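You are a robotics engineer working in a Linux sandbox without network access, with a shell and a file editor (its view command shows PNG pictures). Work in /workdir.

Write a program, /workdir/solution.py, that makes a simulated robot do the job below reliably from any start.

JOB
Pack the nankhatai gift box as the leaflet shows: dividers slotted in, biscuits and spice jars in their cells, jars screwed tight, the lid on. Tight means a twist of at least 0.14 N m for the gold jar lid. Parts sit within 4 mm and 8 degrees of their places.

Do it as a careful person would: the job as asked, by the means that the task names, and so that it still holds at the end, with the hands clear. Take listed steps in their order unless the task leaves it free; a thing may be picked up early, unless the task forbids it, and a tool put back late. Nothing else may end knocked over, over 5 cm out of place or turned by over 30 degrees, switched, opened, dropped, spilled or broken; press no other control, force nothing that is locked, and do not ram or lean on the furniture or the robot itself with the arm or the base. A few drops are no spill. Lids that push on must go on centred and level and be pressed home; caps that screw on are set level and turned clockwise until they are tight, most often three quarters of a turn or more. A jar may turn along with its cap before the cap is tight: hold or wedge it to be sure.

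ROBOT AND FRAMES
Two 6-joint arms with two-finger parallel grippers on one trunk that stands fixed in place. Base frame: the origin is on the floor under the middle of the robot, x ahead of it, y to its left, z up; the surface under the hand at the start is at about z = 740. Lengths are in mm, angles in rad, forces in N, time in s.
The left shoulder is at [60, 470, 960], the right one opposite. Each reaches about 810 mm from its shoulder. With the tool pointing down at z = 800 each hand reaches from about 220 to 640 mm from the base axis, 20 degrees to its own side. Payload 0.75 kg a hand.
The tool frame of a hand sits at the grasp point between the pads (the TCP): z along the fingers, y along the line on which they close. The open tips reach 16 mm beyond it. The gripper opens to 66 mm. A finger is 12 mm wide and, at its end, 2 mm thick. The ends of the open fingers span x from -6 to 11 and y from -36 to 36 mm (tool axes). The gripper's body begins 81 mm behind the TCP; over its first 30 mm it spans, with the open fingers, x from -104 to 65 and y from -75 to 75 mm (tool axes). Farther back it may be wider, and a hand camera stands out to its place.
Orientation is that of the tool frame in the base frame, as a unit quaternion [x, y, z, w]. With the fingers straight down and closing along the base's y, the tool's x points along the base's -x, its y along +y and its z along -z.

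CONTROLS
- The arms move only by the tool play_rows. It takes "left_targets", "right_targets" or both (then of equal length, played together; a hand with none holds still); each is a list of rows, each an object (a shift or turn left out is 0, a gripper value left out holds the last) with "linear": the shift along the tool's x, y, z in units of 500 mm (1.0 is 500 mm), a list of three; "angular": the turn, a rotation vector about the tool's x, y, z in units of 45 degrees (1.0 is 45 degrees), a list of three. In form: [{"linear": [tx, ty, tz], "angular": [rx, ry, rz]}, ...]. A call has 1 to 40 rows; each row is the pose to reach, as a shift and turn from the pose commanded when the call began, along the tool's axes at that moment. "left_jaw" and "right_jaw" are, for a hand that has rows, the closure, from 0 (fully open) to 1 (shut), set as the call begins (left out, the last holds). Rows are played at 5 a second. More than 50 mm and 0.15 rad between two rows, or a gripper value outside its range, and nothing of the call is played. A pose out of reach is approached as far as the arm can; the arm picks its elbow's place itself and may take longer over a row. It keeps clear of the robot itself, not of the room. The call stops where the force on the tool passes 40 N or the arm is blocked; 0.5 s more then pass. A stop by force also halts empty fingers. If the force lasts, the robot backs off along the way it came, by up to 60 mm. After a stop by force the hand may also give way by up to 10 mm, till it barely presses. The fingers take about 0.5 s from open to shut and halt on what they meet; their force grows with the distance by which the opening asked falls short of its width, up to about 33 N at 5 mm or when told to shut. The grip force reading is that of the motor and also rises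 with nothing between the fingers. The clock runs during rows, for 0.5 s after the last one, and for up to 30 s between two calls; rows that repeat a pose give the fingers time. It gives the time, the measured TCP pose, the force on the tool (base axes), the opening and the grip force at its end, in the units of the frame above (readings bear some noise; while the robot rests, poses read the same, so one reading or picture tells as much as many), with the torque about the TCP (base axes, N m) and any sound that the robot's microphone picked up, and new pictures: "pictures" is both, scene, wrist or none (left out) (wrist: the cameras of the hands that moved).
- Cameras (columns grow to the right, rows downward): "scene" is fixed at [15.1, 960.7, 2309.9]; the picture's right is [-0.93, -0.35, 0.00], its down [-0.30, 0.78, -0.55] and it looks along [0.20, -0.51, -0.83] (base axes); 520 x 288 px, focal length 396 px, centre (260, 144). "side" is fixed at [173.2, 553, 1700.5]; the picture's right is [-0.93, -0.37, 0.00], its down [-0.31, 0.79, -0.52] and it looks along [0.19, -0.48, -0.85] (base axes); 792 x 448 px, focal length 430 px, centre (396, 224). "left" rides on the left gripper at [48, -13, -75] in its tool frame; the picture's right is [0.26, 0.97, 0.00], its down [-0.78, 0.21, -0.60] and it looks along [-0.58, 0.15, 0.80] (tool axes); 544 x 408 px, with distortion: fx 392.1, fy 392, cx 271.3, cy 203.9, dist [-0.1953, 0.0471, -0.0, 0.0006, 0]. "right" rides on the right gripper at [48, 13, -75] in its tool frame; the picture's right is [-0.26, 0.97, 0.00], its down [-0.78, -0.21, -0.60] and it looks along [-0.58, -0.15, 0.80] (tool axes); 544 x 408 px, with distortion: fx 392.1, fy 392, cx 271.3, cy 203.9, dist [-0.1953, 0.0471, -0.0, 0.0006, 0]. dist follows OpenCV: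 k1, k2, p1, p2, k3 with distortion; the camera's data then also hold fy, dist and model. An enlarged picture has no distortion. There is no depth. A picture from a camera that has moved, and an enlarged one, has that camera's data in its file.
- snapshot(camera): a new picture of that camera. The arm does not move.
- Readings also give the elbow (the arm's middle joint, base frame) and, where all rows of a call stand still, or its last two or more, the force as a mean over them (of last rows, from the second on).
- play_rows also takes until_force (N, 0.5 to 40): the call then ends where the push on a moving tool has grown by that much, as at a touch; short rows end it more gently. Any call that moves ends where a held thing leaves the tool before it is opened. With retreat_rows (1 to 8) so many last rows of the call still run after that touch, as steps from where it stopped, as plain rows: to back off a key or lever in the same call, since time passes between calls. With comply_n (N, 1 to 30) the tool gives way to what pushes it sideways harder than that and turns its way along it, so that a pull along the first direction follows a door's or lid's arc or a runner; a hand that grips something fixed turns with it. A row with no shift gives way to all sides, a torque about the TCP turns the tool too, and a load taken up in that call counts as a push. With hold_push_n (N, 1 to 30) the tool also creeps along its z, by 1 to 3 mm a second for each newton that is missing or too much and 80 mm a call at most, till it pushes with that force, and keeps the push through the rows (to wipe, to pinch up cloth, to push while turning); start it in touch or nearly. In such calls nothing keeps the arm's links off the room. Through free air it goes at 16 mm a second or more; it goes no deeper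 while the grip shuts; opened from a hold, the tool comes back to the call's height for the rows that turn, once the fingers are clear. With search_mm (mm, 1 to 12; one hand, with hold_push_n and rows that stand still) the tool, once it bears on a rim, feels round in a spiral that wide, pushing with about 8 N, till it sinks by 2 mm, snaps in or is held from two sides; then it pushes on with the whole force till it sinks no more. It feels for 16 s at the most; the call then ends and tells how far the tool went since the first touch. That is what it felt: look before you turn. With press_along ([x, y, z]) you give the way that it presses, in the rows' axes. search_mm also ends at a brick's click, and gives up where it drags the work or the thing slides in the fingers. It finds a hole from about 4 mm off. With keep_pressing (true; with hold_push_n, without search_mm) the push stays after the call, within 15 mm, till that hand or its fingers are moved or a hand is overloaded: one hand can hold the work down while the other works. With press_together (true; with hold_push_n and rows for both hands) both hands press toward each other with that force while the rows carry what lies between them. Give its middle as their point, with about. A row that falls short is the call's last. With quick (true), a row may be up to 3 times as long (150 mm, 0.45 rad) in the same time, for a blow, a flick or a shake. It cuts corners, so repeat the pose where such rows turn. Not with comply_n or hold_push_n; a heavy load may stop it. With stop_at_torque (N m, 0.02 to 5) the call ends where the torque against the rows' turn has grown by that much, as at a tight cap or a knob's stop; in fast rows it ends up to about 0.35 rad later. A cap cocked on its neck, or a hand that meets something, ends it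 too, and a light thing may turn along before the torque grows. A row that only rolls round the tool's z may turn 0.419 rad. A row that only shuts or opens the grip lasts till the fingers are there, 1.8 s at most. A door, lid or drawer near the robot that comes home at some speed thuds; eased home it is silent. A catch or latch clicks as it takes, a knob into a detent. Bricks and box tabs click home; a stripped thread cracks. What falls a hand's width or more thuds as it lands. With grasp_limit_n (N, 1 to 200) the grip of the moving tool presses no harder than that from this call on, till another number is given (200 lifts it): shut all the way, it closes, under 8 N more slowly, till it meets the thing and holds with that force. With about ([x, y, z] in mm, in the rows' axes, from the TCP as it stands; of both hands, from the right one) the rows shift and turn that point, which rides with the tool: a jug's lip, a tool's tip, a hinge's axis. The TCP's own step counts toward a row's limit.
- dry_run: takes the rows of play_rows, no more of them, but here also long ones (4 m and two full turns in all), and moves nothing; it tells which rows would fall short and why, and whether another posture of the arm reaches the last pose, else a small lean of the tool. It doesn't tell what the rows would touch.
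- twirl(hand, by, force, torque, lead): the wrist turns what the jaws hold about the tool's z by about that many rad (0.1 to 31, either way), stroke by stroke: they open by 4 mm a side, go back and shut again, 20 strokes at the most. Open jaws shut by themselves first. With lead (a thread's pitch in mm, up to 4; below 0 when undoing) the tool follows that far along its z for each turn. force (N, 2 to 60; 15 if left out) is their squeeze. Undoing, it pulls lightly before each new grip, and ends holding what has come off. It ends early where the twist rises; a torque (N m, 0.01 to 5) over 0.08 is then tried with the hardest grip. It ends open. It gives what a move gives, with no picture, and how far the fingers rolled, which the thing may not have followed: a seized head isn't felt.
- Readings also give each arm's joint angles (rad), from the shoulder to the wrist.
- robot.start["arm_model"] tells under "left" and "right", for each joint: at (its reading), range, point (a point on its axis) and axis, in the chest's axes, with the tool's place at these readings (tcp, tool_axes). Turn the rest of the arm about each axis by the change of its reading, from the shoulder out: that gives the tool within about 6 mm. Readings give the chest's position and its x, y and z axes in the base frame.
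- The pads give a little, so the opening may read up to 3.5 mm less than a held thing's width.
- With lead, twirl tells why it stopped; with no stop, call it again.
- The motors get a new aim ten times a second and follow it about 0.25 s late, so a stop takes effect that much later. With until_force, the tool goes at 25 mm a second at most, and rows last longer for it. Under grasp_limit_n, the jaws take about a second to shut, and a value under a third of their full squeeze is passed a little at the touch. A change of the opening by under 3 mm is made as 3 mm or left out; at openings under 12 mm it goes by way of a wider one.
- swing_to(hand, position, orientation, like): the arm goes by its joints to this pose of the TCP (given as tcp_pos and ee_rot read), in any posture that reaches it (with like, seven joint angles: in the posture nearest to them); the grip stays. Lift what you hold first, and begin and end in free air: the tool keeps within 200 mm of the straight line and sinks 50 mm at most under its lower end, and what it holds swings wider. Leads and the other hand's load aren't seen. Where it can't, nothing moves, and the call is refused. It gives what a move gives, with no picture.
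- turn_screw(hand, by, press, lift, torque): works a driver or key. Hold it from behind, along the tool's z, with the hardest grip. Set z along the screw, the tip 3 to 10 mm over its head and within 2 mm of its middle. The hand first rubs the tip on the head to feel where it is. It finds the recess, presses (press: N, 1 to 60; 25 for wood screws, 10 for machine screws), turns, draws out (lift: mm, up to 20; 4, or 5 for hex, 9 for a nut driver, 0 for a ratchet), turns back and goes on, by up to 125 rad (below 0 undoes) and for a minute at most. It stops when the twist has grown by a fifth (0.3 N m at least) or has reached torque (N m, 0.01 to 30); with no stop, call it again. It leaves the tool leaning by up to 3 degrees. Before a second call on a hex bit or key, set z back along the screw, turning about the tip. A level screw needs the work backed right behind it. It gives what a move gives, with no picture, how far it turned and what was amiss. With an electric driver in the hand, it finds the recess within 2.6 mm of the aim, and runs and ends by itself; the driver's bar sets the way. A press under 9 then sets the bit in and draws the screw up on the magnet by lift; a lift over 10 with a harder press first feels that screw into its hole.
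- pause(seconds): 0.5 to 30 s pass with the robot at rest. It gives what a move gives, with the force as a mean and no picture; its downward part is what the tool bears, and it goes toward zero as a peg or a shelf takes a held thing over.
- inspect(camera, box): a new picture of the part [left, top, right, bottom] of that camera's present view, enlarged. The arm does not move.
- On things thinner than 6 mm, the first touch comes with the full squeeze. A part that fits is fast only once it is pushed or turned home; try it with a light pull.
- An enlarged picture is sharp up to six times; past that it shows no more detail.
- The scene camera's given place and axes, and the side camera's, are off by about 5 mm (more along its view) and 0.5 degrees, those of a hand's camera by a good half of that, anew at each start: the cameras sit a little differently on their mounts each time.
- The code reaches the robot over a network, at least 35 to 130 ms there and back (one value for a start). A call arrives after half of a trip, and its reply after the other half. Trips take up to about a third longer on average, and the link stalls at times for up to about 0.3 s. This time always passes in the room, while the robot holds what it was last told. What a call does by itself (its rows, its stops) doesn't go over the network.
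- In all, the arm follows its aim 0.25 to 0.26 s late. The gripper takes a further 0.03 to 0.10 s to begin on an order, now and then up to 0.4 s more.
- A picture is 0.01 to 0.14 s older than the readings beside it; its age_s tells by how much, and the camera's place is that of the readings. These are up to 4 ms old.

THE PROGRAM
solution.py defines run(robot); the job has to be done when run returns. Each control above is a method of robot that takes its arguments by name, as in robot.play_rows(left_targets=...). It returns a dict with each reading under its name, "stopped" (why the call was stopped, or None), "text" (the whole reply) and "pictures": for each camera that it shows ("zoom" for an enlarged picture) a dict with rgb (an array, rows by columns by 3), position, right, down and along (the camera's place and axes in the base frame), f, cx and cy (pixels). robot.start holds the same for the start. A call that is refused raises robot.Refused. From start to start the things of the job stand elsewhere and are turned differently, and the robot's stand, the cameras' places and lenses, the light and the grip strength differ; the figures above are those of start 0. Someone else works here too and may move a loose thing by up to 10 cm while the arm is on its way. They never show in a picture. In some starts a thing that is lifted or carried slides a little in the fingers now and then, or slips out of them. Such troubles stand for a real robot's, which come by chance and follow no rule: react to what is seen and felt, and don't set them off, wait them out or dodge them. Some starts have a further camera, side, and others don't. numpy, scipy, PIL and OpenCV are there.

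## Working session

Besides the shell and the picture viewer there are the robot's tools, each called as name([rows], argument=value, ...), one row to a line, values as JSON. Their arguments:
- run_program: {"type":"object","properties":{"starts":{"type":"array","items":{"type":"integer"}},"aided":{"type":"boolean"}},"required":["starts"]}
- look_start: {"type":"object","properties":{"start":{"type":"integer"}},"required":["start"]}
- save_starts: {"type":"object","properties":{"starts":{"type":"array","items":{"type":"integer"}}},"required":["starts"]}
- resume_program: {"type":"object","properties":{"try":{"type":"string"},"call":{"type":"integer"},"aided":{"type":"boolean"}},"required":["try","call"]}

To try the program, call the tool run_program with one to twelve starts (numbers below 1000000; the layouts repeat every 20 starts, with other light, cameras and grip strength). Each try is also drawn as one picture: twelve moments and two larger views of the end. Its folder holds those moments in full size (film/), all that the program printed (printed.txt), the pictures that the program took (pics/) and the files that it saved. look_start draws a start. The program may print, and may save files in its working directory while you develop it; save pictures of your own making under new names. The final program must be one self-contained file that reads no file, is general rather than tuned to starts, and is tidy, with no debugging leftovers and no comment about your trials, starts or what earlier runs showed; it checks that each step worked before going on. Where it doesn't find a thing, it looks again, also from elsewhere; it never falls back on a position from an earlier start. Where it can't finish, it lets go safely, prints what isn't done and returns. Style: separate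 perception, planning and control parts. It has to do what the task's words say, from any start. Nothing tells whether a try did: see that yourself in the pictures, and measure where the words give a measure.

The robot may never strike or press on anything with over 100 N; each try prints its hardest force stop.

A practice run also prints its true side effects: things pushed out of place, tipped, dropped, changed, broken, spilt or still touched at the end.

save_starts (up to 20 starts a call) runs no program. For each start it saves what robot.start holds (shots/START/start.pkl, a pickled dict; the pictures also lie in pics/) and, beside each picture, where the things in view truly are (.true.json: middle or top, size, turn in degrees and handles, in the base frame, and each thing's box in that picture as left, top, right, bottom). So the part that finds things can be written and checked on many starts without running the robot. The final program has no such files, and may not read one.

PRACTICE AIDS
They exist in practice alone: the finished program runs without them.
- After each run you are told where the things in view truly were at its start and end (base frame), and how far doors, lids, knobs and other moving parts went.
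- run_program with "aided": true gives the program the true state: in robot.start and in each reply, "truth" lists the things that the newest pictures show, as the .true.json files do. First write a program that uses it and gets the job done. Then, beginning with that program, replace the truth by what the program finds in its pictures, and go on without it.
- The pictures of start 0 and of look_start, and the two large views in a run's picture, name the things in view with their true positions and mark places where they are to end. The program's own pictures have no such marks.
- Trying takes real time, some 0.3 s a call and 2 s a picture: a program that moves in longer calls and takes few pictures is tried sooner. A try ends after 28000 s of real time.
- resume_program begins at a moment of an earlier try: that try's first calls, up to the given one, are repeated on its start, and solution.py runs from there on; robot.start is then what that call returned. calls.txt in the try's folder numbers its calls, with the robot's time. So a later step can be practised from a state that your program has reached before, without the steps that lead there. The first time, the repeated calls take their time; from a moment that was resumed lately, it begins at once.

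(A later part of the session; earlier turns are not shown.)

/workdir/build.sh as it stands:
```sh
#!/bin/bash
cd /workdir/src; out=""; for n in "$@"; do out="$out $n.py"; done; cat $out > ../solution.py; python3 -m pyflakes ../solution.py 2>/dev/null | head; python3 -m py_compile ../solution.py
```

run_program(starts=[300,301,302,304,305,307,308,311,313,314,318,319], aided=true)

```text
start 300: the program ran to its end; ended at 1329 s after 779 calls; force stops 0; side effects: none; picture: runs/056_start300/film.png
truly, at the start (base frame, mm): gift box middle [434.0, 25.0, 753.0], turned -77.0 degrees; long divider middle [480.0, 300.0, 758.0], turned -90.0 degrees; long divider middle [520.0, 300.0, 758.0], turned -90.0 degrees; short divider middle [560.0, 300.0, 758.0], turned -90.0 degrees; short divider middle [600.0, 300.0, 758.0], turned -90.0 degrees; square saffron jar middle [415.0, 373.0, 770.0], turned -23.0 degrees; square pistachio jar middle [429.0, 249.0, 770.0], turned -77.0 degrees; square clove jar middle [518.0, 474.0, 762.0], turned 68.0 degrees; cardamom biscuit case middle [315.0, -338.0, 764.0], turned 177.0 degrees; rose biscuit case middle [288.0, -155.0, 764.0], turned -90.0 degrees; cocoa biscuit case middle [375.0, -438.0, 756.0], turned -171.0 degrees; cocoa biscuit case middle [360.0, -158.0, 764.0], turned 47.0 degrees; rose biscuit case middle [387.0, -337.0, 764.0], turned -90.0 degrees; cardamom biscuit case middle [317.0, -255.0, 764.0], turned -90.0 degrees; gift box lid middle [532.0, -255.0, 786.0], turned -90.0 degrees; gold jar lid middle [328.0, 417.0, 754.0], turned -39.0 degrees
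truly, at the end (base frame, mm): gift box middle [343.0, -17.0, 753.0], turned 0.0 degrees; long divider middle [343.0, -45.0, 756.0], turned 0.0 degrees; long divider middle [343.0, 12.0, 756.0], turned 0.0 degrees; short divider middle [312.0, -17.0, 756.0], turned 90.0 degrees; short divider middle [374.0, -16.0, 756.0], turned -90.0 degrees; square saffron jar middle [282.0, -18.0, 768.0], turned 89.0 degrees; square pistachio jar middle [344.0, -18.0, 768.0], turned 2.0 degrees; square clove jar middle [406.0, -16.0, 768.0], turned 180.0 degrees; cardamom biscuit case middle [406.0, 42.0, 762.0], turned 86.0 degrees; rose biscuit case middle [341.0, 39.0, 762.0], turned -33.0 degrees; cocoa biscuit case middle [280.0, 41.0, 762.0], turned 145.0 degrees; cocoa biscuit case middle [406.0, -74.0, 762.0], turned 123.0 degrees; rose biscuit case middle [343.0, -74.0, 762.0], turned 15.0 degrees; cardamom biscuit case middle [282.0, -74.0, 762.0], turned -90.0 degrees; gift box lid middle [344.0, -16.0, 784.0], turned 0.0 degrees; gold jar lid middle [406.0, -16.0, 787.0], turned 170.0 degrees
The short divider has caught on something.
The clove jar isn't in its place.
The cardamom biscuit isn't in its place.
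The rose biscuit isn't in its place.
The cardamom biscuit isn't in its place.
Trouble: the left hand has shut to 37.0 mm instead of 43.5 mm.
The box is packed and closed.

start 301: the program ran to its end; ended at 1148 s after 672 calls; force stops 0; side effects: none; picture: runs/056_start301/film.png
truly, at the start (base frame, mm): gift box middle [498.0, -83.0, 753.0], turned -93.0 degrees; long divider middle [490.0, 185.0, 758.0], turned -94.0 degrees; long divider middle [530.0, 182.0, 758.0], turned -94.0 degrees; short divider middle [570.0, 180.0, 758.0], turned -94.0 degrees; short divider middle [610.0, 177.0, 758.0], turned -94.0 degrees; square saffron jar middle [443.0, 233.0, 770.0], turned -1.0 degrees; square pistachio jar middle [371.0, 91.0, 770.0], turned 80.0 degrees; square clove jar middle [333.0, 306.0, 770.0], turned -135.0 degrees; cardamom biscuit case middle [335.0, -536.0, 756.0], turned -153.0 degrees; rose biscuit case middle [300.0, -246.0, 764.0], turned -34.0 degrees; cocoa biscuit case middle [317.0, -437.0, 764.0], turned -90.0 degrees; cocoa biscuit case middle [387.0, -273.0, 764.0], turned -90.0 degrees; rose biscuit case middle [494.0, -531.0, 756.0], turned -166.0 degrees; cardamom biscuit case middle [317.0, -355.0, 764.0], turned -90.0 degrees; gift box lid middle [532.0, -355.0, 786.0], turned -90.0 degrees; gold jar lid middle [558.0, 393.0, 746.0], turned -176.0 degrees
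truly, at the end (base frame, mm): gift box middle [325.0, -39.0, 753.0], turned -12.0 degrees; long divider middle [319.0, -67.0, 756.0], turned -12.0 degrees; long divider middle [331.0, -10.0, 756.0], turned -12.0 degrees; short divider middle [295.0, -33.0, 756.0], turned -102.0 degrees; short divider middle [356.0, -45.0, 756.0], turned -102.0 degrees; square saffron jar middle [265.0, -28.0, 768.0], turned -101.0 degrees; square pistachio jar middle [325.0, -38.0, 768.0], turned -101.0 degrees; square clove jar middle [386.0, -52.0, 768.0], turned -12.0 degrees; cardamom biscuit case middle [398.0, 6.0, 762.0], turned 150.0 degrees; rose biscuit case middle [336.0, 17.0, 762.0], turned -135.0 degrees; cocoa biscuit case middle [375.0, -108.0, 762.0], turned -56.0 degrees; cocoa biscuit case middle [275.0, 30.0, 762.0], turned 2.0 degrees; rose biscuit case middle [313.0, -96.0, 762.0], turned -117.0 degrees; cardamom biscuit case middle [252.0, -82.0, 762.0], turned -72.0 degrees; gift box lid middle [325.0, -39.0, 784.0], turned -12.0 degrees; gold jar lid middle [325.0, -38.0, 787.0], turned 71.0 degrees
The pistachio jar isn't in its place.
The box is packed and closed.

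start 302: the program ran to its end; ended at 1298 s after 759 calls; force stops 0; side effects: none; picture: runs/056_start302/film.png
truly, at the start (base frame, mm): gift box middle [524.0, 40.0, 753.0], turned 177.0 degrees; long divider middle [480.0, 300.0, 758.0], turned -90.0 degrees; long divider middle [520.0, 300.0, 758.0], turned -90.0 degrees; short divider middle [560.0, 300.0, 758.0], turned -90.0 degrees; short divider middle [600.0, 300.0, 758.0], turned -90.0 degrees; square saffron jar middle [310.0, 452.0, 762.0], turned -90.0 degrees; square pistachio jar middle [433.0, 212.0, 770.0], turned 151.0 degrees; square clove jar middle [413.0, 289.0, 770.0], turned 18.0 degrees; cardamom biscuit case middle [388.0, -284.0, 764.0], turned 73.0 degrees; rose biscuit case middle [277.0, -144.0, 762.0], turned 40.0 degrees; cocoa biscuit case middle [342.0, -363.0, 764.0], turned 77.0 degrees; cocoa biscuit case middle [387.0, -173.0, 764.0], turned -90.0 degrees; rose biscuit case middle [445.0, -425.0, 756.0], turned 7.0 degrees; cardamom biscuit case middle [295.0, -272.0, 764.0], turned -123.0 degrees; gift box lid middle [532.0, -255.0, 786.0], turned -90.0 degrees; gold jar lid middle [485.0, 453.0, 746.0], turned -129.0 degrees
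truly, at the end (base frame, mm): gift box middle [341.0, -8.0, 753.0], turned -1.0 degrees; long divider middle [341.0, -37.0, 756.0], turned 179.0 degrees; long divider middle [342.0, 21.0, 756.0], turned 179.0 degrees; short divider middle [372.0, -8.0, 756.0], turned 89.0 degrees; short divider middle [310.0, -8.0, 757.0], turned 89.0 degrees; square saffron jar middle [404.0, -10.0, 768.0], turned -1.0 degrees; square pistachio jar middle [341.0, -8.0, 768.0], turned -90.0 degrees; square clove jar middle [279.0, -6.0, 768.0], turned 179.0 degrees; cardamom biscuit case middle [277.0, -64.0, 762.0], turned -78.0 degrees; rose biscuit case middle [340.0, -65.0, 762.0], turned -18.0 degrees; cocoa biscuit case middle [279.0, 49.0, 762.0], turned 151.0 degrees; cocoa biscuit case middle [404.0, -66.0, 762.0], turned -151.0 degrees; rose biscuit case middle [344.0, 51.0, 762.0], turned -144.0 degrees; cardamom biscuit case middle [404.0, 49.0, 762.0], turned -35.0 degrees; gift box lid middle [341.0, -8.0, 784.0], turned 0.0 degrees; gold jar lid middle [341.0, -8.0, 787.0], turned 114.0 degrees
The short divider has caught on something.
The cardamom biscuit isn't in its place.
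The box is packed and closed.

start 304: the program ran to its end; ended at 1252 s after 722 calls; force stops 0; side effects: none; picture: runs/056_start304/film.png
truly, at the start (base frame, mm): gift box middle [554.0, -53.0, 753.0], turned -89.0 degrees; long divider middle [582.0, 232.0, 758.0], turned -89.0 degrees; long divider middle [622.0, 233.0, 758.0], turned -89.0 degrees; short divider middle [662.0, 234.0, 758.0], turned -89.0 degrees; short divider middle [702.0, 235.0, 758.0], turned -89.0 degrees; square saffron jar middle [458.0, 238.0, 770.0], turned 120.0 degrees; square pistachio jar middle [514.0, 150.0, 770.0], turned -89.0 degrees; square clove jar middle [398.0, 401.0, 762.0], turned -41.0 degrees; cardamom biscuit case middle [487.0, -305.0, 764.0], turned -90.0 degrees; rose biscuit case middle [378.0, -190.0, 762.0], turned 125.0 degrees; cocoa biscuit case middle [426.0, -474.0, 756.0], turned 139.0 degrees; cocoa biscuit case middle [487.0, -223.0, 764.0], turned -90.0 degrees; rose biscuit case middle [487.0, -387.0, 764.0], turned -90.0 degrees; cardamom biscuit case middle [405.0, -327.0, 764.0], turned 114.0 degrees; gift box lid middle [632.0, -305.0, 786.0], turned -90.0 degrees; gold jar lid middle [622.0, 449.0, 746.0], turned -18.0 degrees
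truly, at the end (base frame, mm): gift box middle [422.0, -62.0, 753.0], turned -90.0 degrees; long divider middle [393.0, -62.0, 756.0], turned -90.0 degrees; long divider middle [451.0, -62.0, 756.0], turned -90.0 degrees; short divider middle [422.0, -30.0, 756.0], turned 0.0 degrees; short divider middle [422.0, -93.0, 756.0], turned 0.0 degrees; square saffron jar middle [423.0, 1.0, 768.0], turned -180.0 degrees; square pistachio jar middle [422.0, -60.0, 768.0], turned 2.0 degrees; square clove jar middle [422.0, -123.0, 768.0], turned 90.0 degrees; cardamom biscuit case middle [478.0, -125.0, 762.0], turned -134.0 degrees; rose biscuit case middle [479.0, -62.0, 762.0], turned 66.0 degrees; cocoa biscuit case middle [364.0, -123.0, 762.0], turned 109.0 degrees; cocoa biscuit case middle [478.0, 2.0, 762.0], turned 120.0 degrees; rose biscuit case middle [366.0, -62.0, 762.0], turned -60.0 degrees; cardamom biscuit case middle [363.0, 1.0, 762.0], turned -145.0 degrees; gift box lid middle [422.0, -62.0, 784.0], turned -91.0 degrees; gold jar lid middle [422.0, -123.0, 787.0], turned -123.0 degrees
The clove jar isn't in its place.
The box is packed and closed.

start 305: the program ran to its end; ended at 1278 s after 707 calls; force stops 0; side effects: none; picture: runs/056_start305/film.png
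truly, at the start (base frame, mm): gift box middle [494.0, 73.0, 753.0], turned -164.0 degrees; long divider middle [490.0, 344.0, 758.0], turned -91.0 degrees; long divider middle [530.0, 343.0, 758.0], turned -91.0 degrees; short divider middle [570.0, 342.0, 758.0], turned -91.0 degrees; short divider middle [610.0, 341.0, 758.0], turned -91.0 degrees; square saffron jar middle [420.0, 346.0, 770.0], turned -91.0 degrees; square pistachio jar middle [445.0, 268.0, 770.0], turned -99.0 degrees; square clove jar middle [331.0, 353.0, 770.0], turned 99.0 degrees; cardamom biscuit case middle [387.0, -205.0, 764.0], turned -90.0 degrees; rose biscuit case middle [317.0, -123.0, 764.0], turned -90.0 degrees; cocoa biscuit case middle [348.0, -299.0, 764.0], turned -177.0 degrees; cocoa biscuit case middle [387.0, -123.0, 764.0], turned -90.0 degrees; rose biscuit case middle [295.0, -374.0, 756.0], turned -165.0 degrees; cardamom biscuit case middle [317.0, -205.0, 764.0], turned -90.0 degrees; gift box lid middle [532.0, -205.0, 786.0], turned -90.0 degrees; gold jar lid middle [299.0, 504.0, 746.0], turned -98.0 degrees
truly, at the end (base frame, mm): gift box middle [326.0, 47.0, 753.0], turned -8.0 degrees; long divider middle [322.0, 18.0, 756.0], turned 172.0 degrees; long divider middle [329.0, 75.0, 756.0], turned 172.0 degrees; short divider middle [356.0, 42.0, 756.0], turned 82.0 degrees; short divider middle [294.0, 51.0, 756.0], turned 82.0 degrees; square saffron jar middle [265.0, 55.0, 768.0], turned -7.0 degrees; square pistachio jar middle [326.0, 46.0, 768.0], turned -6.0 degrees; square clove jar middle [388.0, 39.0, 768.0], turned 173.0 degrees; cardamom biscuit case middle [256.0, -2.0, 762.0], turned 113.0 degrees; rose biscuit case middle [333.0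, 104.0, 762.0], turned 158.0 degrees; cocoa biscuit case middle [270.0, 111.0, 762.0], turned 26.0 degrees; cocoa biscuit case middle [378.0, -20.0, 762.0], turned -83.0 degrees; rose biscuit case middle [319.0, -8.0, 762.0], turned -145.0 degrees; cardamom biscuit case middle [395.0, 96.0, 762.0], turned 82.0 degrees; gift box lid middle [325.0, 47.0, 784.0], turned -8.0 degrees; gold jar lid middle [265.0, 55.0, 787.0], turned -60.0 degrees
Trouble: the jar lid is no longer where it was.
Trouble: stopped in row 5 (right hand): the held thing left the tool; the commanded pose is now the measured one.
The box is packed and closed.

start 307: the program ran to its end; ended at 1289 s after 723 calls; force stops 0; side effects: none; picture: runs/056_start307/film.png
truly, at the start (base frame, mm): gift box middle [467.0, 108.0, 753.0], turned -97.0 degrees; long divider middle [480.0, 400.0, 758.0], turned -90.0 degrees; long divider middle [520.0, 400.0, 758.0], turned -90.0 degrees; short divider middle [560.0, 400.0, 758.0], turned -90.0 degrees; short divider middle [600.0, 400.0, 758.0], turned -90.0 degrees; square saffron jar middle [332.0, 574.0, 762.0], turned -2.0 degrees; square pistachio jar middle [401.0, 265.0, 767.0], turned 2.0 degrees; square clove jar middle [436.0, 541.0, 766.0], turned 172.0 degrees; cardamom biscuit case middle [315.0, -157.0, 764.0], turned 178.0 degrees; rose biscuit case middle [306.0, -71.0, 764.0], turned -55.0 degrees; cocoa biscuit case middle [322.0, -247.0, 764.0], turned -87.0 degrees; cocoa biscuit case middle [385.0, -80.0, 764.0], turned -87.0 degrees; rose biscuit case middle [392.0, -244.0, 764.0], turned -87.0 degrees; cardamom biscuit case middle [488.0, -340.0, 756.0], turned -173.0 degrees; gift box lid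 middle [533.0, -155.0, 786.0], turned -87.0 degrees; gold jar lid middle [513.0, 551.0, 746.0], turned 103.0 degrees
truly, at the end (base frame, mm): gift box middle [317.0, 80.0, 753.0], turned 2.0 degrees; long divider middle [318.0, 51.0, 756.0], turned 2.0 degrees; long divider middle [316.0, 109.0, 756.0], turned 2.0 degrees; short divider middle [285.0, 79.0, 756.0], turned 92.0 degrees; short divider middle [348.0, 81.0, 756.0], turned 92.0 degrees; square saffron jar middle [252.0, 77.0, 768.0], turned 1.0 degrees; square pistachio jar middle [318.0, 81.0, 768.0], turned 93.0 degrees; square clove jar middle [379.0, 83.0, 768.0], turned 93.0 degrees; cardamom biscuit case middle [257.0, 19.0, 762.0], turned 92.0 degrees; rose biscuit case middle [315.0, 138.0, 762.0], turned -157.0 degrees; cocoa biscuit case middle [253.0, 133.0, 762.0], turned 97.0 degrees; cocoa biscuit case middle [381.0, 25.0, 762.0], turned -84.0 degrees; rose biscuit case middle [319.0, 22.0, 762.0], turned -158.0 degrees; cardamom biscuit case middle [377.0, 140.0, 762.0], turned 40.0 degrees; gift box lid middle [317.0, 80.0, 784.0], turned 2.0 degrees; gold jar lid middle [318.0, 81.0, 787.0], turned 98.0 degrees
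The jar lid has caught on something.
The saffron jar isn't in its place.
The box is packed and closed.

start 308: the program ran to its end; ended at 1275 s after 718 calls; force stops 0; side effects: none; picture: runs/056_start308/film.png
truly, at the start (base frame, mm): gift box middle [433.0, 73.0, 753.0], turned -159.0 degrees; long divider middle [480.0, 350.0, 758.0], turned -90.0 degrees; long divider middle [520.0, 350.0, 758.0], turned -90.0 degrees; short divider middle [560.0, 350.0, 758.0], turned -90.0 degrees; short divider middle [600.0, 350.0, 758.0], turned -90.0 degrees; square saffron jar middle [396.0, 354.0, 770.0], turned 147.0 degrees; square pistachio jar middle [410.0, 270.0, 770.0], turned -90.0 degrees; square clove jar middle [316.0, 346.0, 770.0], turned 108.0 degrees; cardamom biscuit case middle [387.0, -205.0, 764.0], turned -90.0 degrees; rose biscuit case middle [317.0, -123.0, 764.0], turned -90.0 degrees; cocoa biscuit case middle [294.0, -298.0, 764.0], turned -25.0 degrees; cocoa biscuit case middle [387.0, -123.0, 764.0], turned -90.0 degrees; rose biscuit case middle [445.0, -374.0, 756.0], turned 40.0 degrees; cardamom biscuit case middle [317.0, -205.0, 764.0], turned -90.0 degrees; gift box lid middle [532.0, -205.0, 786.0], turned -90.0 degrees; gold jar lid middle [386.0, 499.0, 746.0], turned -70.0 degrees
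truly, at the end (base frame, mm): gift box middle [325.0, 52.0, 753.0], turned -8.0 degrees; long divider middle [321.0, 23.0, 756.0], turned 172.0 degrees; long divider middle [329.0, 80.0, 756.0], turned 172.0 degrees; short divider middle [356.0, 48.0, 756.0], turned 82.0 degrees; short divider middle [294.0, 56.0, 756.0], turned 83.0 degrees; square saffron jar middle [264.0, 62.0, 768.0], turned -97.0 degrees; square pistachio jar middle [325.0, 52.0, 768.0], turned -7.0 degrees; square clove jar middle [388.0, 46.0, 768.0], turned 173.0 degrees; cardamom biscuit case middle [256.0, 1.0, 762.0], turned 8.0 degrees; rose biscuit case middle [333.0, 107.0, 762.0], turned 157.0 degrees; cocoa biscuit case middle [270.0, 117.0, 762.0], turned -167.0 degrees; cocoa biscuit case middle [380.0, -15.0, 762.0], turned -70.0 degrees; rose biscuit case middle [317.0, -6.0, 762.0], turned -13.0 degrees; cardamom biscuit case middle [394.0, 102.0, 762.0], turned 83.0 degrees; gift box lid middle [326.0, 52.0, 784.0], turned -8.0 degrees; gold jar lid middle [264.0, 62.0, 787.0], turned -25.0 degrees
The short divider has caught on something.
Trouble: the saffron jar is no longer where it was.
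The cardamom biscuit has caught on something.
The box is packed and closed.

start 311: the program ran to its end; ended at 1237 s after 682 calls; force stops 0; side effects: none; picture: runs/056_start311/film.png
truly, at the start (base frame, mm): gift box middle [452.0, 110.0, 753.0], turned -11.0 degrees; long divider middle [480.0, 400.0, 758.0], turned -90.0 degrees; long divider middle [520.0, 400.0, 758.0], turned -90.0 degrees; short divider middle [560.0, 400.0, 758.0], turned -90.0 degrees; short divider middle [600.0, 400.0, 758.0], turned -90.0 degrees; square saffron jar middle [449.0, 578.0, 762.0], turned 173.0 degrees; square pistachio jar middle [391.0, 298.0, 770.0], turned 118.0 degrees; square clove jar middle [410.0, 480.0, 770.0], turned -90.0 degrees; cardamom biscuit case middle [307.0, -234.0, 764.0], turned 168.0 degrees; rose biscuit case middle [291.0, -70.0, 764.0], turned 125.0 degrees; cocoa biscuit case middle [318.0, -311.0, 756.0], turned 131.0 degrees; cocoa biscuit case middle [387.0, -73.0, 764.0], turned -90.0 degrees; rose biscuit case middle [496.0, -339.0, 756.0], turned -41.0 degrees; cardamom biscuit case middle [317.0, -155.0, 764.0], turned -90.0 degrees; gift box lid middle [545.0, -127.0, 786.0], turned 178.0 degrees; gold jar lid middle [330.0, 480.0, 754.0], turned 90.0 degrees
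truly, at the end (base frame, mm): gift box middle [320.0, 89.0, 753.0], turned -176.0 degrees; long divider middle [323.0, 59.0, 756.0], turned -176.0 degrees; long divider middle [318.0, 117.0, 756.0], turned -176.0 degrees; short divider middle [351.0, 91.0, 756.0], turned 94.0 degrees; short divider middle [289.0, 86.0, 756.0], turned 94.0 degrees; square saffron jar middle [383.0, 94.0, 768.0], turned -86.0 degrees; square pistachio jar middle [319.0, 87.0, 768.0], turned -85.0 degrees; square clove jar middle [260.0, 83.0, 768.0], turned -174.0 degrees; cardamom biscuit case middle [262.0, 26.0, 762.0], turned -112.0 degrees; rose biscuit case middle [326.0, 31.0, 762.0], turned -110.0 degrees; cocoa biscuit case middle [254.0, 141.0, 762.0], turned -43.0 degrees; cocoa biscuit case middle [386.0, 37.0, 762.0], turned -70.0 degrees; rose biscuit case middle [315.0, 145.0, 762.0], turned -96.0 degrees; cardamom biscuit case middle [377.0, 151.0, 762.0], turned 170.0 degrees; gift box lid middle [321.0, 88.0, 784.0], turned -175.0 degrees; gold jar lid middle [319.0, 87.0, 787.0], turned -99.0 degrees
The box is packed and closed.

start 313: the program ran to its end; ended at 1227 s after 686 calls; force stops 0; side effects: none; picture: runs/056_start313/film.png
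truly, at the start (base frame, mm): gift box middle [465.0, 86.0, 753.0], turned -90.0 degrees; long divider middle [480.0, 350.0, 758.0], turned -90.0 degrees; long divider middle [520.0, 350.0, 758.0], turned -90.0 degrees; short divider middle [560.0, 350.0, 758.0], turned -90.0 degrees; short divider middle [600.0, 350.0, 758.0], turned -90.0 degrees; square saffron jar middle [428.0, 346.0, 770.0], turned -72.0 degrees; square pistachio jar middle [292.0, 331.0, 770.0], turned 178.0 degrees; square clove jar middle [410.0, 430.0, 770.0], turned -90.0 degrees; cardamom biscuit case middle [385.0, -183.0, 764.0], turned -94.0 degrees; rose biscuit case middle [321.0, -97.0, 764.0], turned -94.0 degrees; cocoa biscuit case middle [301.0, -278.0, 764.0], turned 15.0 degrees; cocoa biscuit case middle [391.0, -101.0, 764.0], turned -94.0 degrees; rose biscuit case middle [382.0, -373.0, 756.0], turned 16.0 degrees; cardamom biscuit case middle [294.0, -181.0, 764.0], turned 1.0 degrees; gift box lid middle [530.0, -192.0, 786.0], turned -94.0 degrees; gold jar lid middle [299.0, 407.0, 754.0], turned -78.0 degrees
truly, at the end (base frame, mm): gift box middle [329.0, 69.0, 753.0], turned -89.0 degrees; long divider middle [301.0, 69.0, 756.0], turned -89.0 degrees; long divider middle [358.0, 70.0, 756.0], turned -89.0 degrees; short divider middle [329.0, 100.0, 756.0], turned 1.0 degrees; short divider middle [330.0, 37.0, 757.0], turned 1.0 degrees; square saffron jar middle [330.0, 132.0, 768.0], turned -89.0 degrees; square pistachio jar middle [330.0, 71.0, 768.0], turned -177.0 degrees; square clove jar middle [331.0, 7.0, 768.0], turned -88.0 degrees; cardamom biscuit case middle [271.0, 131.0, 762.0], turned -3.0 degrees; rose biscuit case middle [386.0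, 71.0, 762.0], turned 116.0 degrees; cocoa biscuit case middle [272.0, 4.0, 762.0], turned 16.0 degrees; cocoa biscuit case middle [385.0, 133.0, 762.0], turned 177.0 degrees; rose biscuit case middle [272.0, 67.0, 762.0], turned 48.0 degrees; cardamom biscuit case middle [389.0, 9.0, 762.0], turned 153.0 degrees; gift box lid middle [331.0, 70.0, 784.0], turned -89.0 degrees; gold jar lid middle [331.0, 7.0, 787.0], turned -132.0 degrees
The cardamom biscuit isn't in its place.
The box is packed and closed.

start 314: the program ran to its end; ended at 1183 s after 693 calls; force stops 0; side effects: none; picture: runs/056_start314/film.png
truly, at the start (base frame, mm): gift box middle [454.0, -60.0, 753.0], turned -178.0 degrees; long divider middle [476.0, 240.0, 758.0], turned -91.0 degrees; long divider middle [516.0, 239.0, 758.0], turned -91.0 degrees; short divider middle [556.0, 238.0, 758.0], turned -91.0 degrees; short divider middle [596.0, 237.0, 758.0], turned -91.0 degrees; square saffron jar middle [296.0, 401.0, 762.0], turned 34.0 degrees; square pistachio jar middle [421.0, 144.0, 770.0], turned 137.0 degrees; square clove jar middle [457.0, 402.0, 762.0], turned 85.0 degrees; cardamom biscuit case middle [467.0, -456.0, 756.0], turned -6.0 degrees; rose biscuit case middle [306.0, -230.0, 764.0], turned -40.0 degrees; cocoa biscuit case middle [385.0, -419.0, 764.0], turned -100.0 degrees; cocoa biscuit case middle [393.0, -247.0, 764.0], turned -97.0 degrees; rose biscuit case middle [310.0, -482.0, 756.0], turned -148.0 degrees; cardamom biscuit case middle [317.0, -305.0, 764.0], turned -90.0 degrees; gift box lid middle [532.0, -305.0, 786.0], turned -90.0 degrees; gold jar lid middle [382.0, 343.0, 754.0], turned 20.0 degrees
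truly, at the end (base frame, mm): gift box middle [343.0, -62.0, 753.0], turned -179.0 degrees; long divider middle [343.0, -33.0, 756.0], turned 1.0 degrees; long divider middle [344.0, -92.0, 756.0], turned 1.0 degrees; short divider middle [312.0, -63.0, 756.0], turned -89.0 degrees; short divider middle [375.0, -62.0, 757.0], turned -89.0 degrees; square saffron jar middle [281.0, -65.0, 768.0], turned 1.0 degrees; square pistachio jar middle [342.0, -63.0, 768.0], turned 92.0 degrees; square clove jar middle [408.0, -61.0, 768.0], turned -179.0 degrees; cardamom biscuit case middle [403.0, -4.0, 762.0], turned -3.0 degrees; rose biscuit case middle [344.0, -121.0, 762.0], turned -37.0 degrees; cocoa biscuit case middle [407.0, -119.0, 762.0], turned -54.0 degrees; cocoa biscuit case middle [280.0, -5.0, 762.0], turned -154.0 degrees; rose biscuit case middle [342.0, -6.0, 762.0], turned -101.0 degrees; cardamom biscuit case middle [283.0, -120.0, 762.0], turned -74.0 degrees; gift box lid middle [343.0, -62.0, 784.0], turned 1.0 degrees; gold jar lid middle [408.0, -61.0, 787.0], turned 144.0 degrees
The clove jar has caught on something.
The clove jar isn't in its place.
The box is packed and closed.

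start 318: the program ran to its end; ended at 1212 s after 713 calls; force stops 0; side effects: none; picture: runs/056_start318/film.png
truly, at the start (base frame, mm): gift box middle [595.0, 75.0, 753.0], turned -90.0 degrees; long divider middle [580.0, 350.0, 758.0], turned -90.0 degrees; long divider middle [620.0, 350.0, 758.0], turned -90.0 degrees; short divider middle [660.0, 350.0, 758.0], turned -90.0 degrees; short divider middle [700.0, 350.0, 758.0], turned -90.0 degrees; square saffron jar middle [617.0, 500.0, 764.0], turned 111.0 degrees; square pistachio jar middle [499.0, 218.0, 767.0], turned -97.0 degrees; square clove jar middle [533.0, 382.0, 770.0], turned -91.0 degrees; cardamom biscuit case middle [507.0, -384.0, 756.0], turned -106.0 degrees; rose biscuit case middle [379.0, -138.0, 763.0], turned -175.0 degrees; cocoa biscuit case middle [420.0, -380.0, 756.0], turned 113.0 degrees; cocoa biscuit case middle [487.0, -123.0, 764.0], turned -90.0 degrees; rose biscuit case middle [638.0, -316.0, 764.0], turned 122.0 degrees; cardamom biscuit case middle [404.0, -284.0, 764.0], turned 4.0 degrees; gift box lid middle [643.0, -149.0, 785.0], turned -91.0 degrees; gold jar lid middle [401.0, 374.0, 754.0], turned 72.0 degrees
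truly, at the end (base frame, mm): gift box middle [412.0, 62.0, 753.0], turned 148.0 degrees; long divider middle [427.0, 86.0, 756.0], turned -32.0 degrees; long divider middle [396.0, 37.0, 756.0], turned 148.0 degrees; short divider middle [438.0, 45.0, 756.0], turned 58.0 degrees; short divider middle [385.0, 78.0, 756.0], turned -122.0 degrees; square saffron jar middle [465.0, 28.0, 768.0], turned -33.0 degrees; square pistachio jar middle [412.0, 60.0, 768.0], turned 58.0 degrees; square clove jar middle [360.0, 94.0, 768.0], turned -32.0 degrees; cardamom biscuit case middle [329.0, 46.0, 762.0], turned -17.0 degrees; rose biscuit case middle [444.0, 110.0, 762.0], turned -175.0 degrees; cocoa biscuit case middle [391.0, 143.0, 762.0], turned 5.0 degrees; cocoa biscuit case middle [433.0, -23.0, 762.0], turned -47.0 degrees; rose biscuit case middle [382.0, 15.0, 762.0], turned -149.0 degrees; cardamom biscuit case middle [497.0, 77.0, 762.0], turned 166.0 degrees; gift box lid middle [410.0, 61.0, 784.0], turned -32.0 degrees; gold jar lid middle [465.0, 28.0, 787.0], turned -91.0 degrees
The cocoa biscuit has caught on something.
The saffron jar isn't in its place.
The box is packed and closed.

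start 319: the program ran to its end; ended at 1325 s after 760 calls; force stops 0; side effects: none; picture: runs/056_start319/film.png
truly, at the start (base frame, mm): gift box middle [477.0, 35.0, 753.0], turned -94.0 degrees; long divider middle [480.0, 300.0, 758.0], turned -90.0 degrees; long divider middle [520.0, 300.0, 758.0], turned -90.0 degrees; short divider middle [560.0, 300.0, 758.0], turned -90.0 degrees; short divider middle [600.0, 300.0, 758.0], turned -90.0 degrees; square saffron jar middle [403.0, 379.0, 770.0], turned 81.0 degrees; square pistachio jar middle [424.0, 197.0, 770.0], turned 44.0 degrees; square clove jar middle [316.0, 438.0, 766.0], turned 176.0 degrees; cardamom biscuit case middle [386.0, -239.0, 764.0], turned -89.0 degrees; rose biscuit case middle [315.0, -158.0, 764.0], turned -89.0 degrees; cocoa biscuit case middle [441.0, -404.0, 756.0], turned 106.0 degrees; cocoa biscuit case middle [385.0, -157.0, 764.0], turned -89.0 degrees; rose biscuit case middle [347.0, -373.0, 762.0], turned 112.0 degrees; cardamom biscuit case middle [313.0, -260.0, 764.0], turned -59.0 degrees; gift box lid middle [531.0, -236.0, 786.0], turned -89.0 degrees; gold jar lid middle [399.0, 454.0, 746.0], turned -109.0 degrees
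truly, at the end (base frame, mm): gift box middle [344.0, 9.0, 753.0], turned -87.0 degrees; long divider middle [315.0, 7.0, 756.0], turned -87.0 degrees; long divider middle [373.0, 10.0, 756.0], turned -87.0 degrees; short divider middle [342.0, 41.0, 756.0], turned 3.0 degrees; short divider middle [346.0, -22.0, 756.0], turned -177.0 degrees; square saffron jar middle [341.0, 70.0, 768.0], turned 4.0 degrees; square pistachio jar middle [344.0, 9.0, 768.0], turned 93.0 degrees; square clove jar middle [347.0, -53.0, 768.0], turned 93.0 degrees; cardamom biscuit case middle [283.0, 69.0, 762.0], turned -86.0 degrees; rose biscuit case middle [285.0, 6.0, 762.0], turned -102.0 degrees; cocoa biscuit case middle [289.0, -56.0, 762.0], turned 138.0 degrees; cocoa biscuit case middle [400.0, 76.0, 762.0], turned 123.0 degrees; rose biscuit case middle [400.0, 13.0, 762.0], turned -119.0 degrees; cardamom biscuit case middle [404.0, -50.0, 762.0], turned 34.0 degrees; gift box lid middle [345.0, 10.0, 784.0], turned -87.0 degrees; gold jar lid middle [347.0, -53.0, 787.0], turned -72.0 degrees
The pistachio jar isn't in its place.
The clove jar isn't in its place.
The rose biscuit isn't in its place.
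Trouble: the left hand has shut to 41.4 mm instead of 49 mm.
The rose biscuit isn't in its place.
The box is packed and closed.
```

```bash
cd /workdir && cat b.sh && grep -n "ROLL" src/*.py && wc -l src/*.py && python3 ev.py runs/056_* | tail -40
```

```text
#!/bin/bash
# ./b.sh [run call [limit [extra.py]]]: development build;  ./b.sh final
cd /workdir
if [ "$1" = final ]; then ./build.sh a_geom b_vision c_parts d_find e_calib f_scene g_plan h_arm i_job; exit; fi
./build.sh a_geom b_vision c_parts d_find e_calib f_scene g_plan h_arm i_job dev
[ -n "$1" ] && sed -i "s/^RESUME=None/RESUME=('$1',$2)/" solution.py
[ -n "$3" ] && sed -i "s/^LIMIT=999/LIMIT=$3/" solution.py
[ -n "$4" ] && cat $4 >> solution.py
exit 0
src/g_plan.py:43:ROLL_LIMIT = 2.85
src/h_arm.py:29:    ROLL = np.eye(6)[5]
src/i_job.py:439:        self.go(arm, upright(arm.model, apply(jar.pose, (grip.tips + 25) * EZ), -ROLL_LIMIT), grip.opening)
src/i_job.py:448:            arm.reach(upright(arm.model, np.r_[middle, axis[2]], -ROLL_LIMIT))
src/i_job.py:452:            middle, turned = apply(arm.tool, PAD)[:2], turned + arm.joints[5] + ROLL_LIMIT
src/i_job.py:463:            arm.follow([np.r_[arm.joints[:5], -ROLL_LIMIT]])
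src/i_job.py:476:        while arm.joints[5] < ROLL_LIMIT - 0.2 and (twists > 0.1).sum() < 12:
   168 src/a_geom.py
   218 src/b_vision.py
   398 src/c_parts.py
   231 src/d_find.py
   115 src/dev.py
    75 src/e_calib.py
   289 src/f_scene.py
   412 src/g_plan.py
   163 src/h_arm.py
   535 src/i_job.py
  2604 total
runs/056_start300 n 16 worst 2.5 rose, turn 2 []
runs/056_start301 n 16 worst 2.3 saffron, turn 1 []
runs/056_start302 n 16 worst 2.5 rose, turn 1 []
runs/056_start304 n 16 worst 2.1 cocoa, turn 2 []
runs/056_start305 n 16 worst 2.7 cocoa, turn 2 []
runs/056_start307 n 16 worst 2.7 saffron, turn 1 []
runs/056_start308 n 16 worst 2.9 clove, turn 1 ['clove 2.9/+0/+1']
runs/056_start311 n 16 worst 2.9 clove, turn 2 []
runs/056_start313 n 16 worst 2.2 pistachio, turn 2 []
runs/056_start314 n 16 worst 2.5 jar lid, turn 1 []
runs/056_start318 n 16 worst 3.5 cocoa, turn 1 ['cocoa 3.5/+0/+0']
runs/056_start319 n 16 worst 2.4 cocoa, turn 1 []
```

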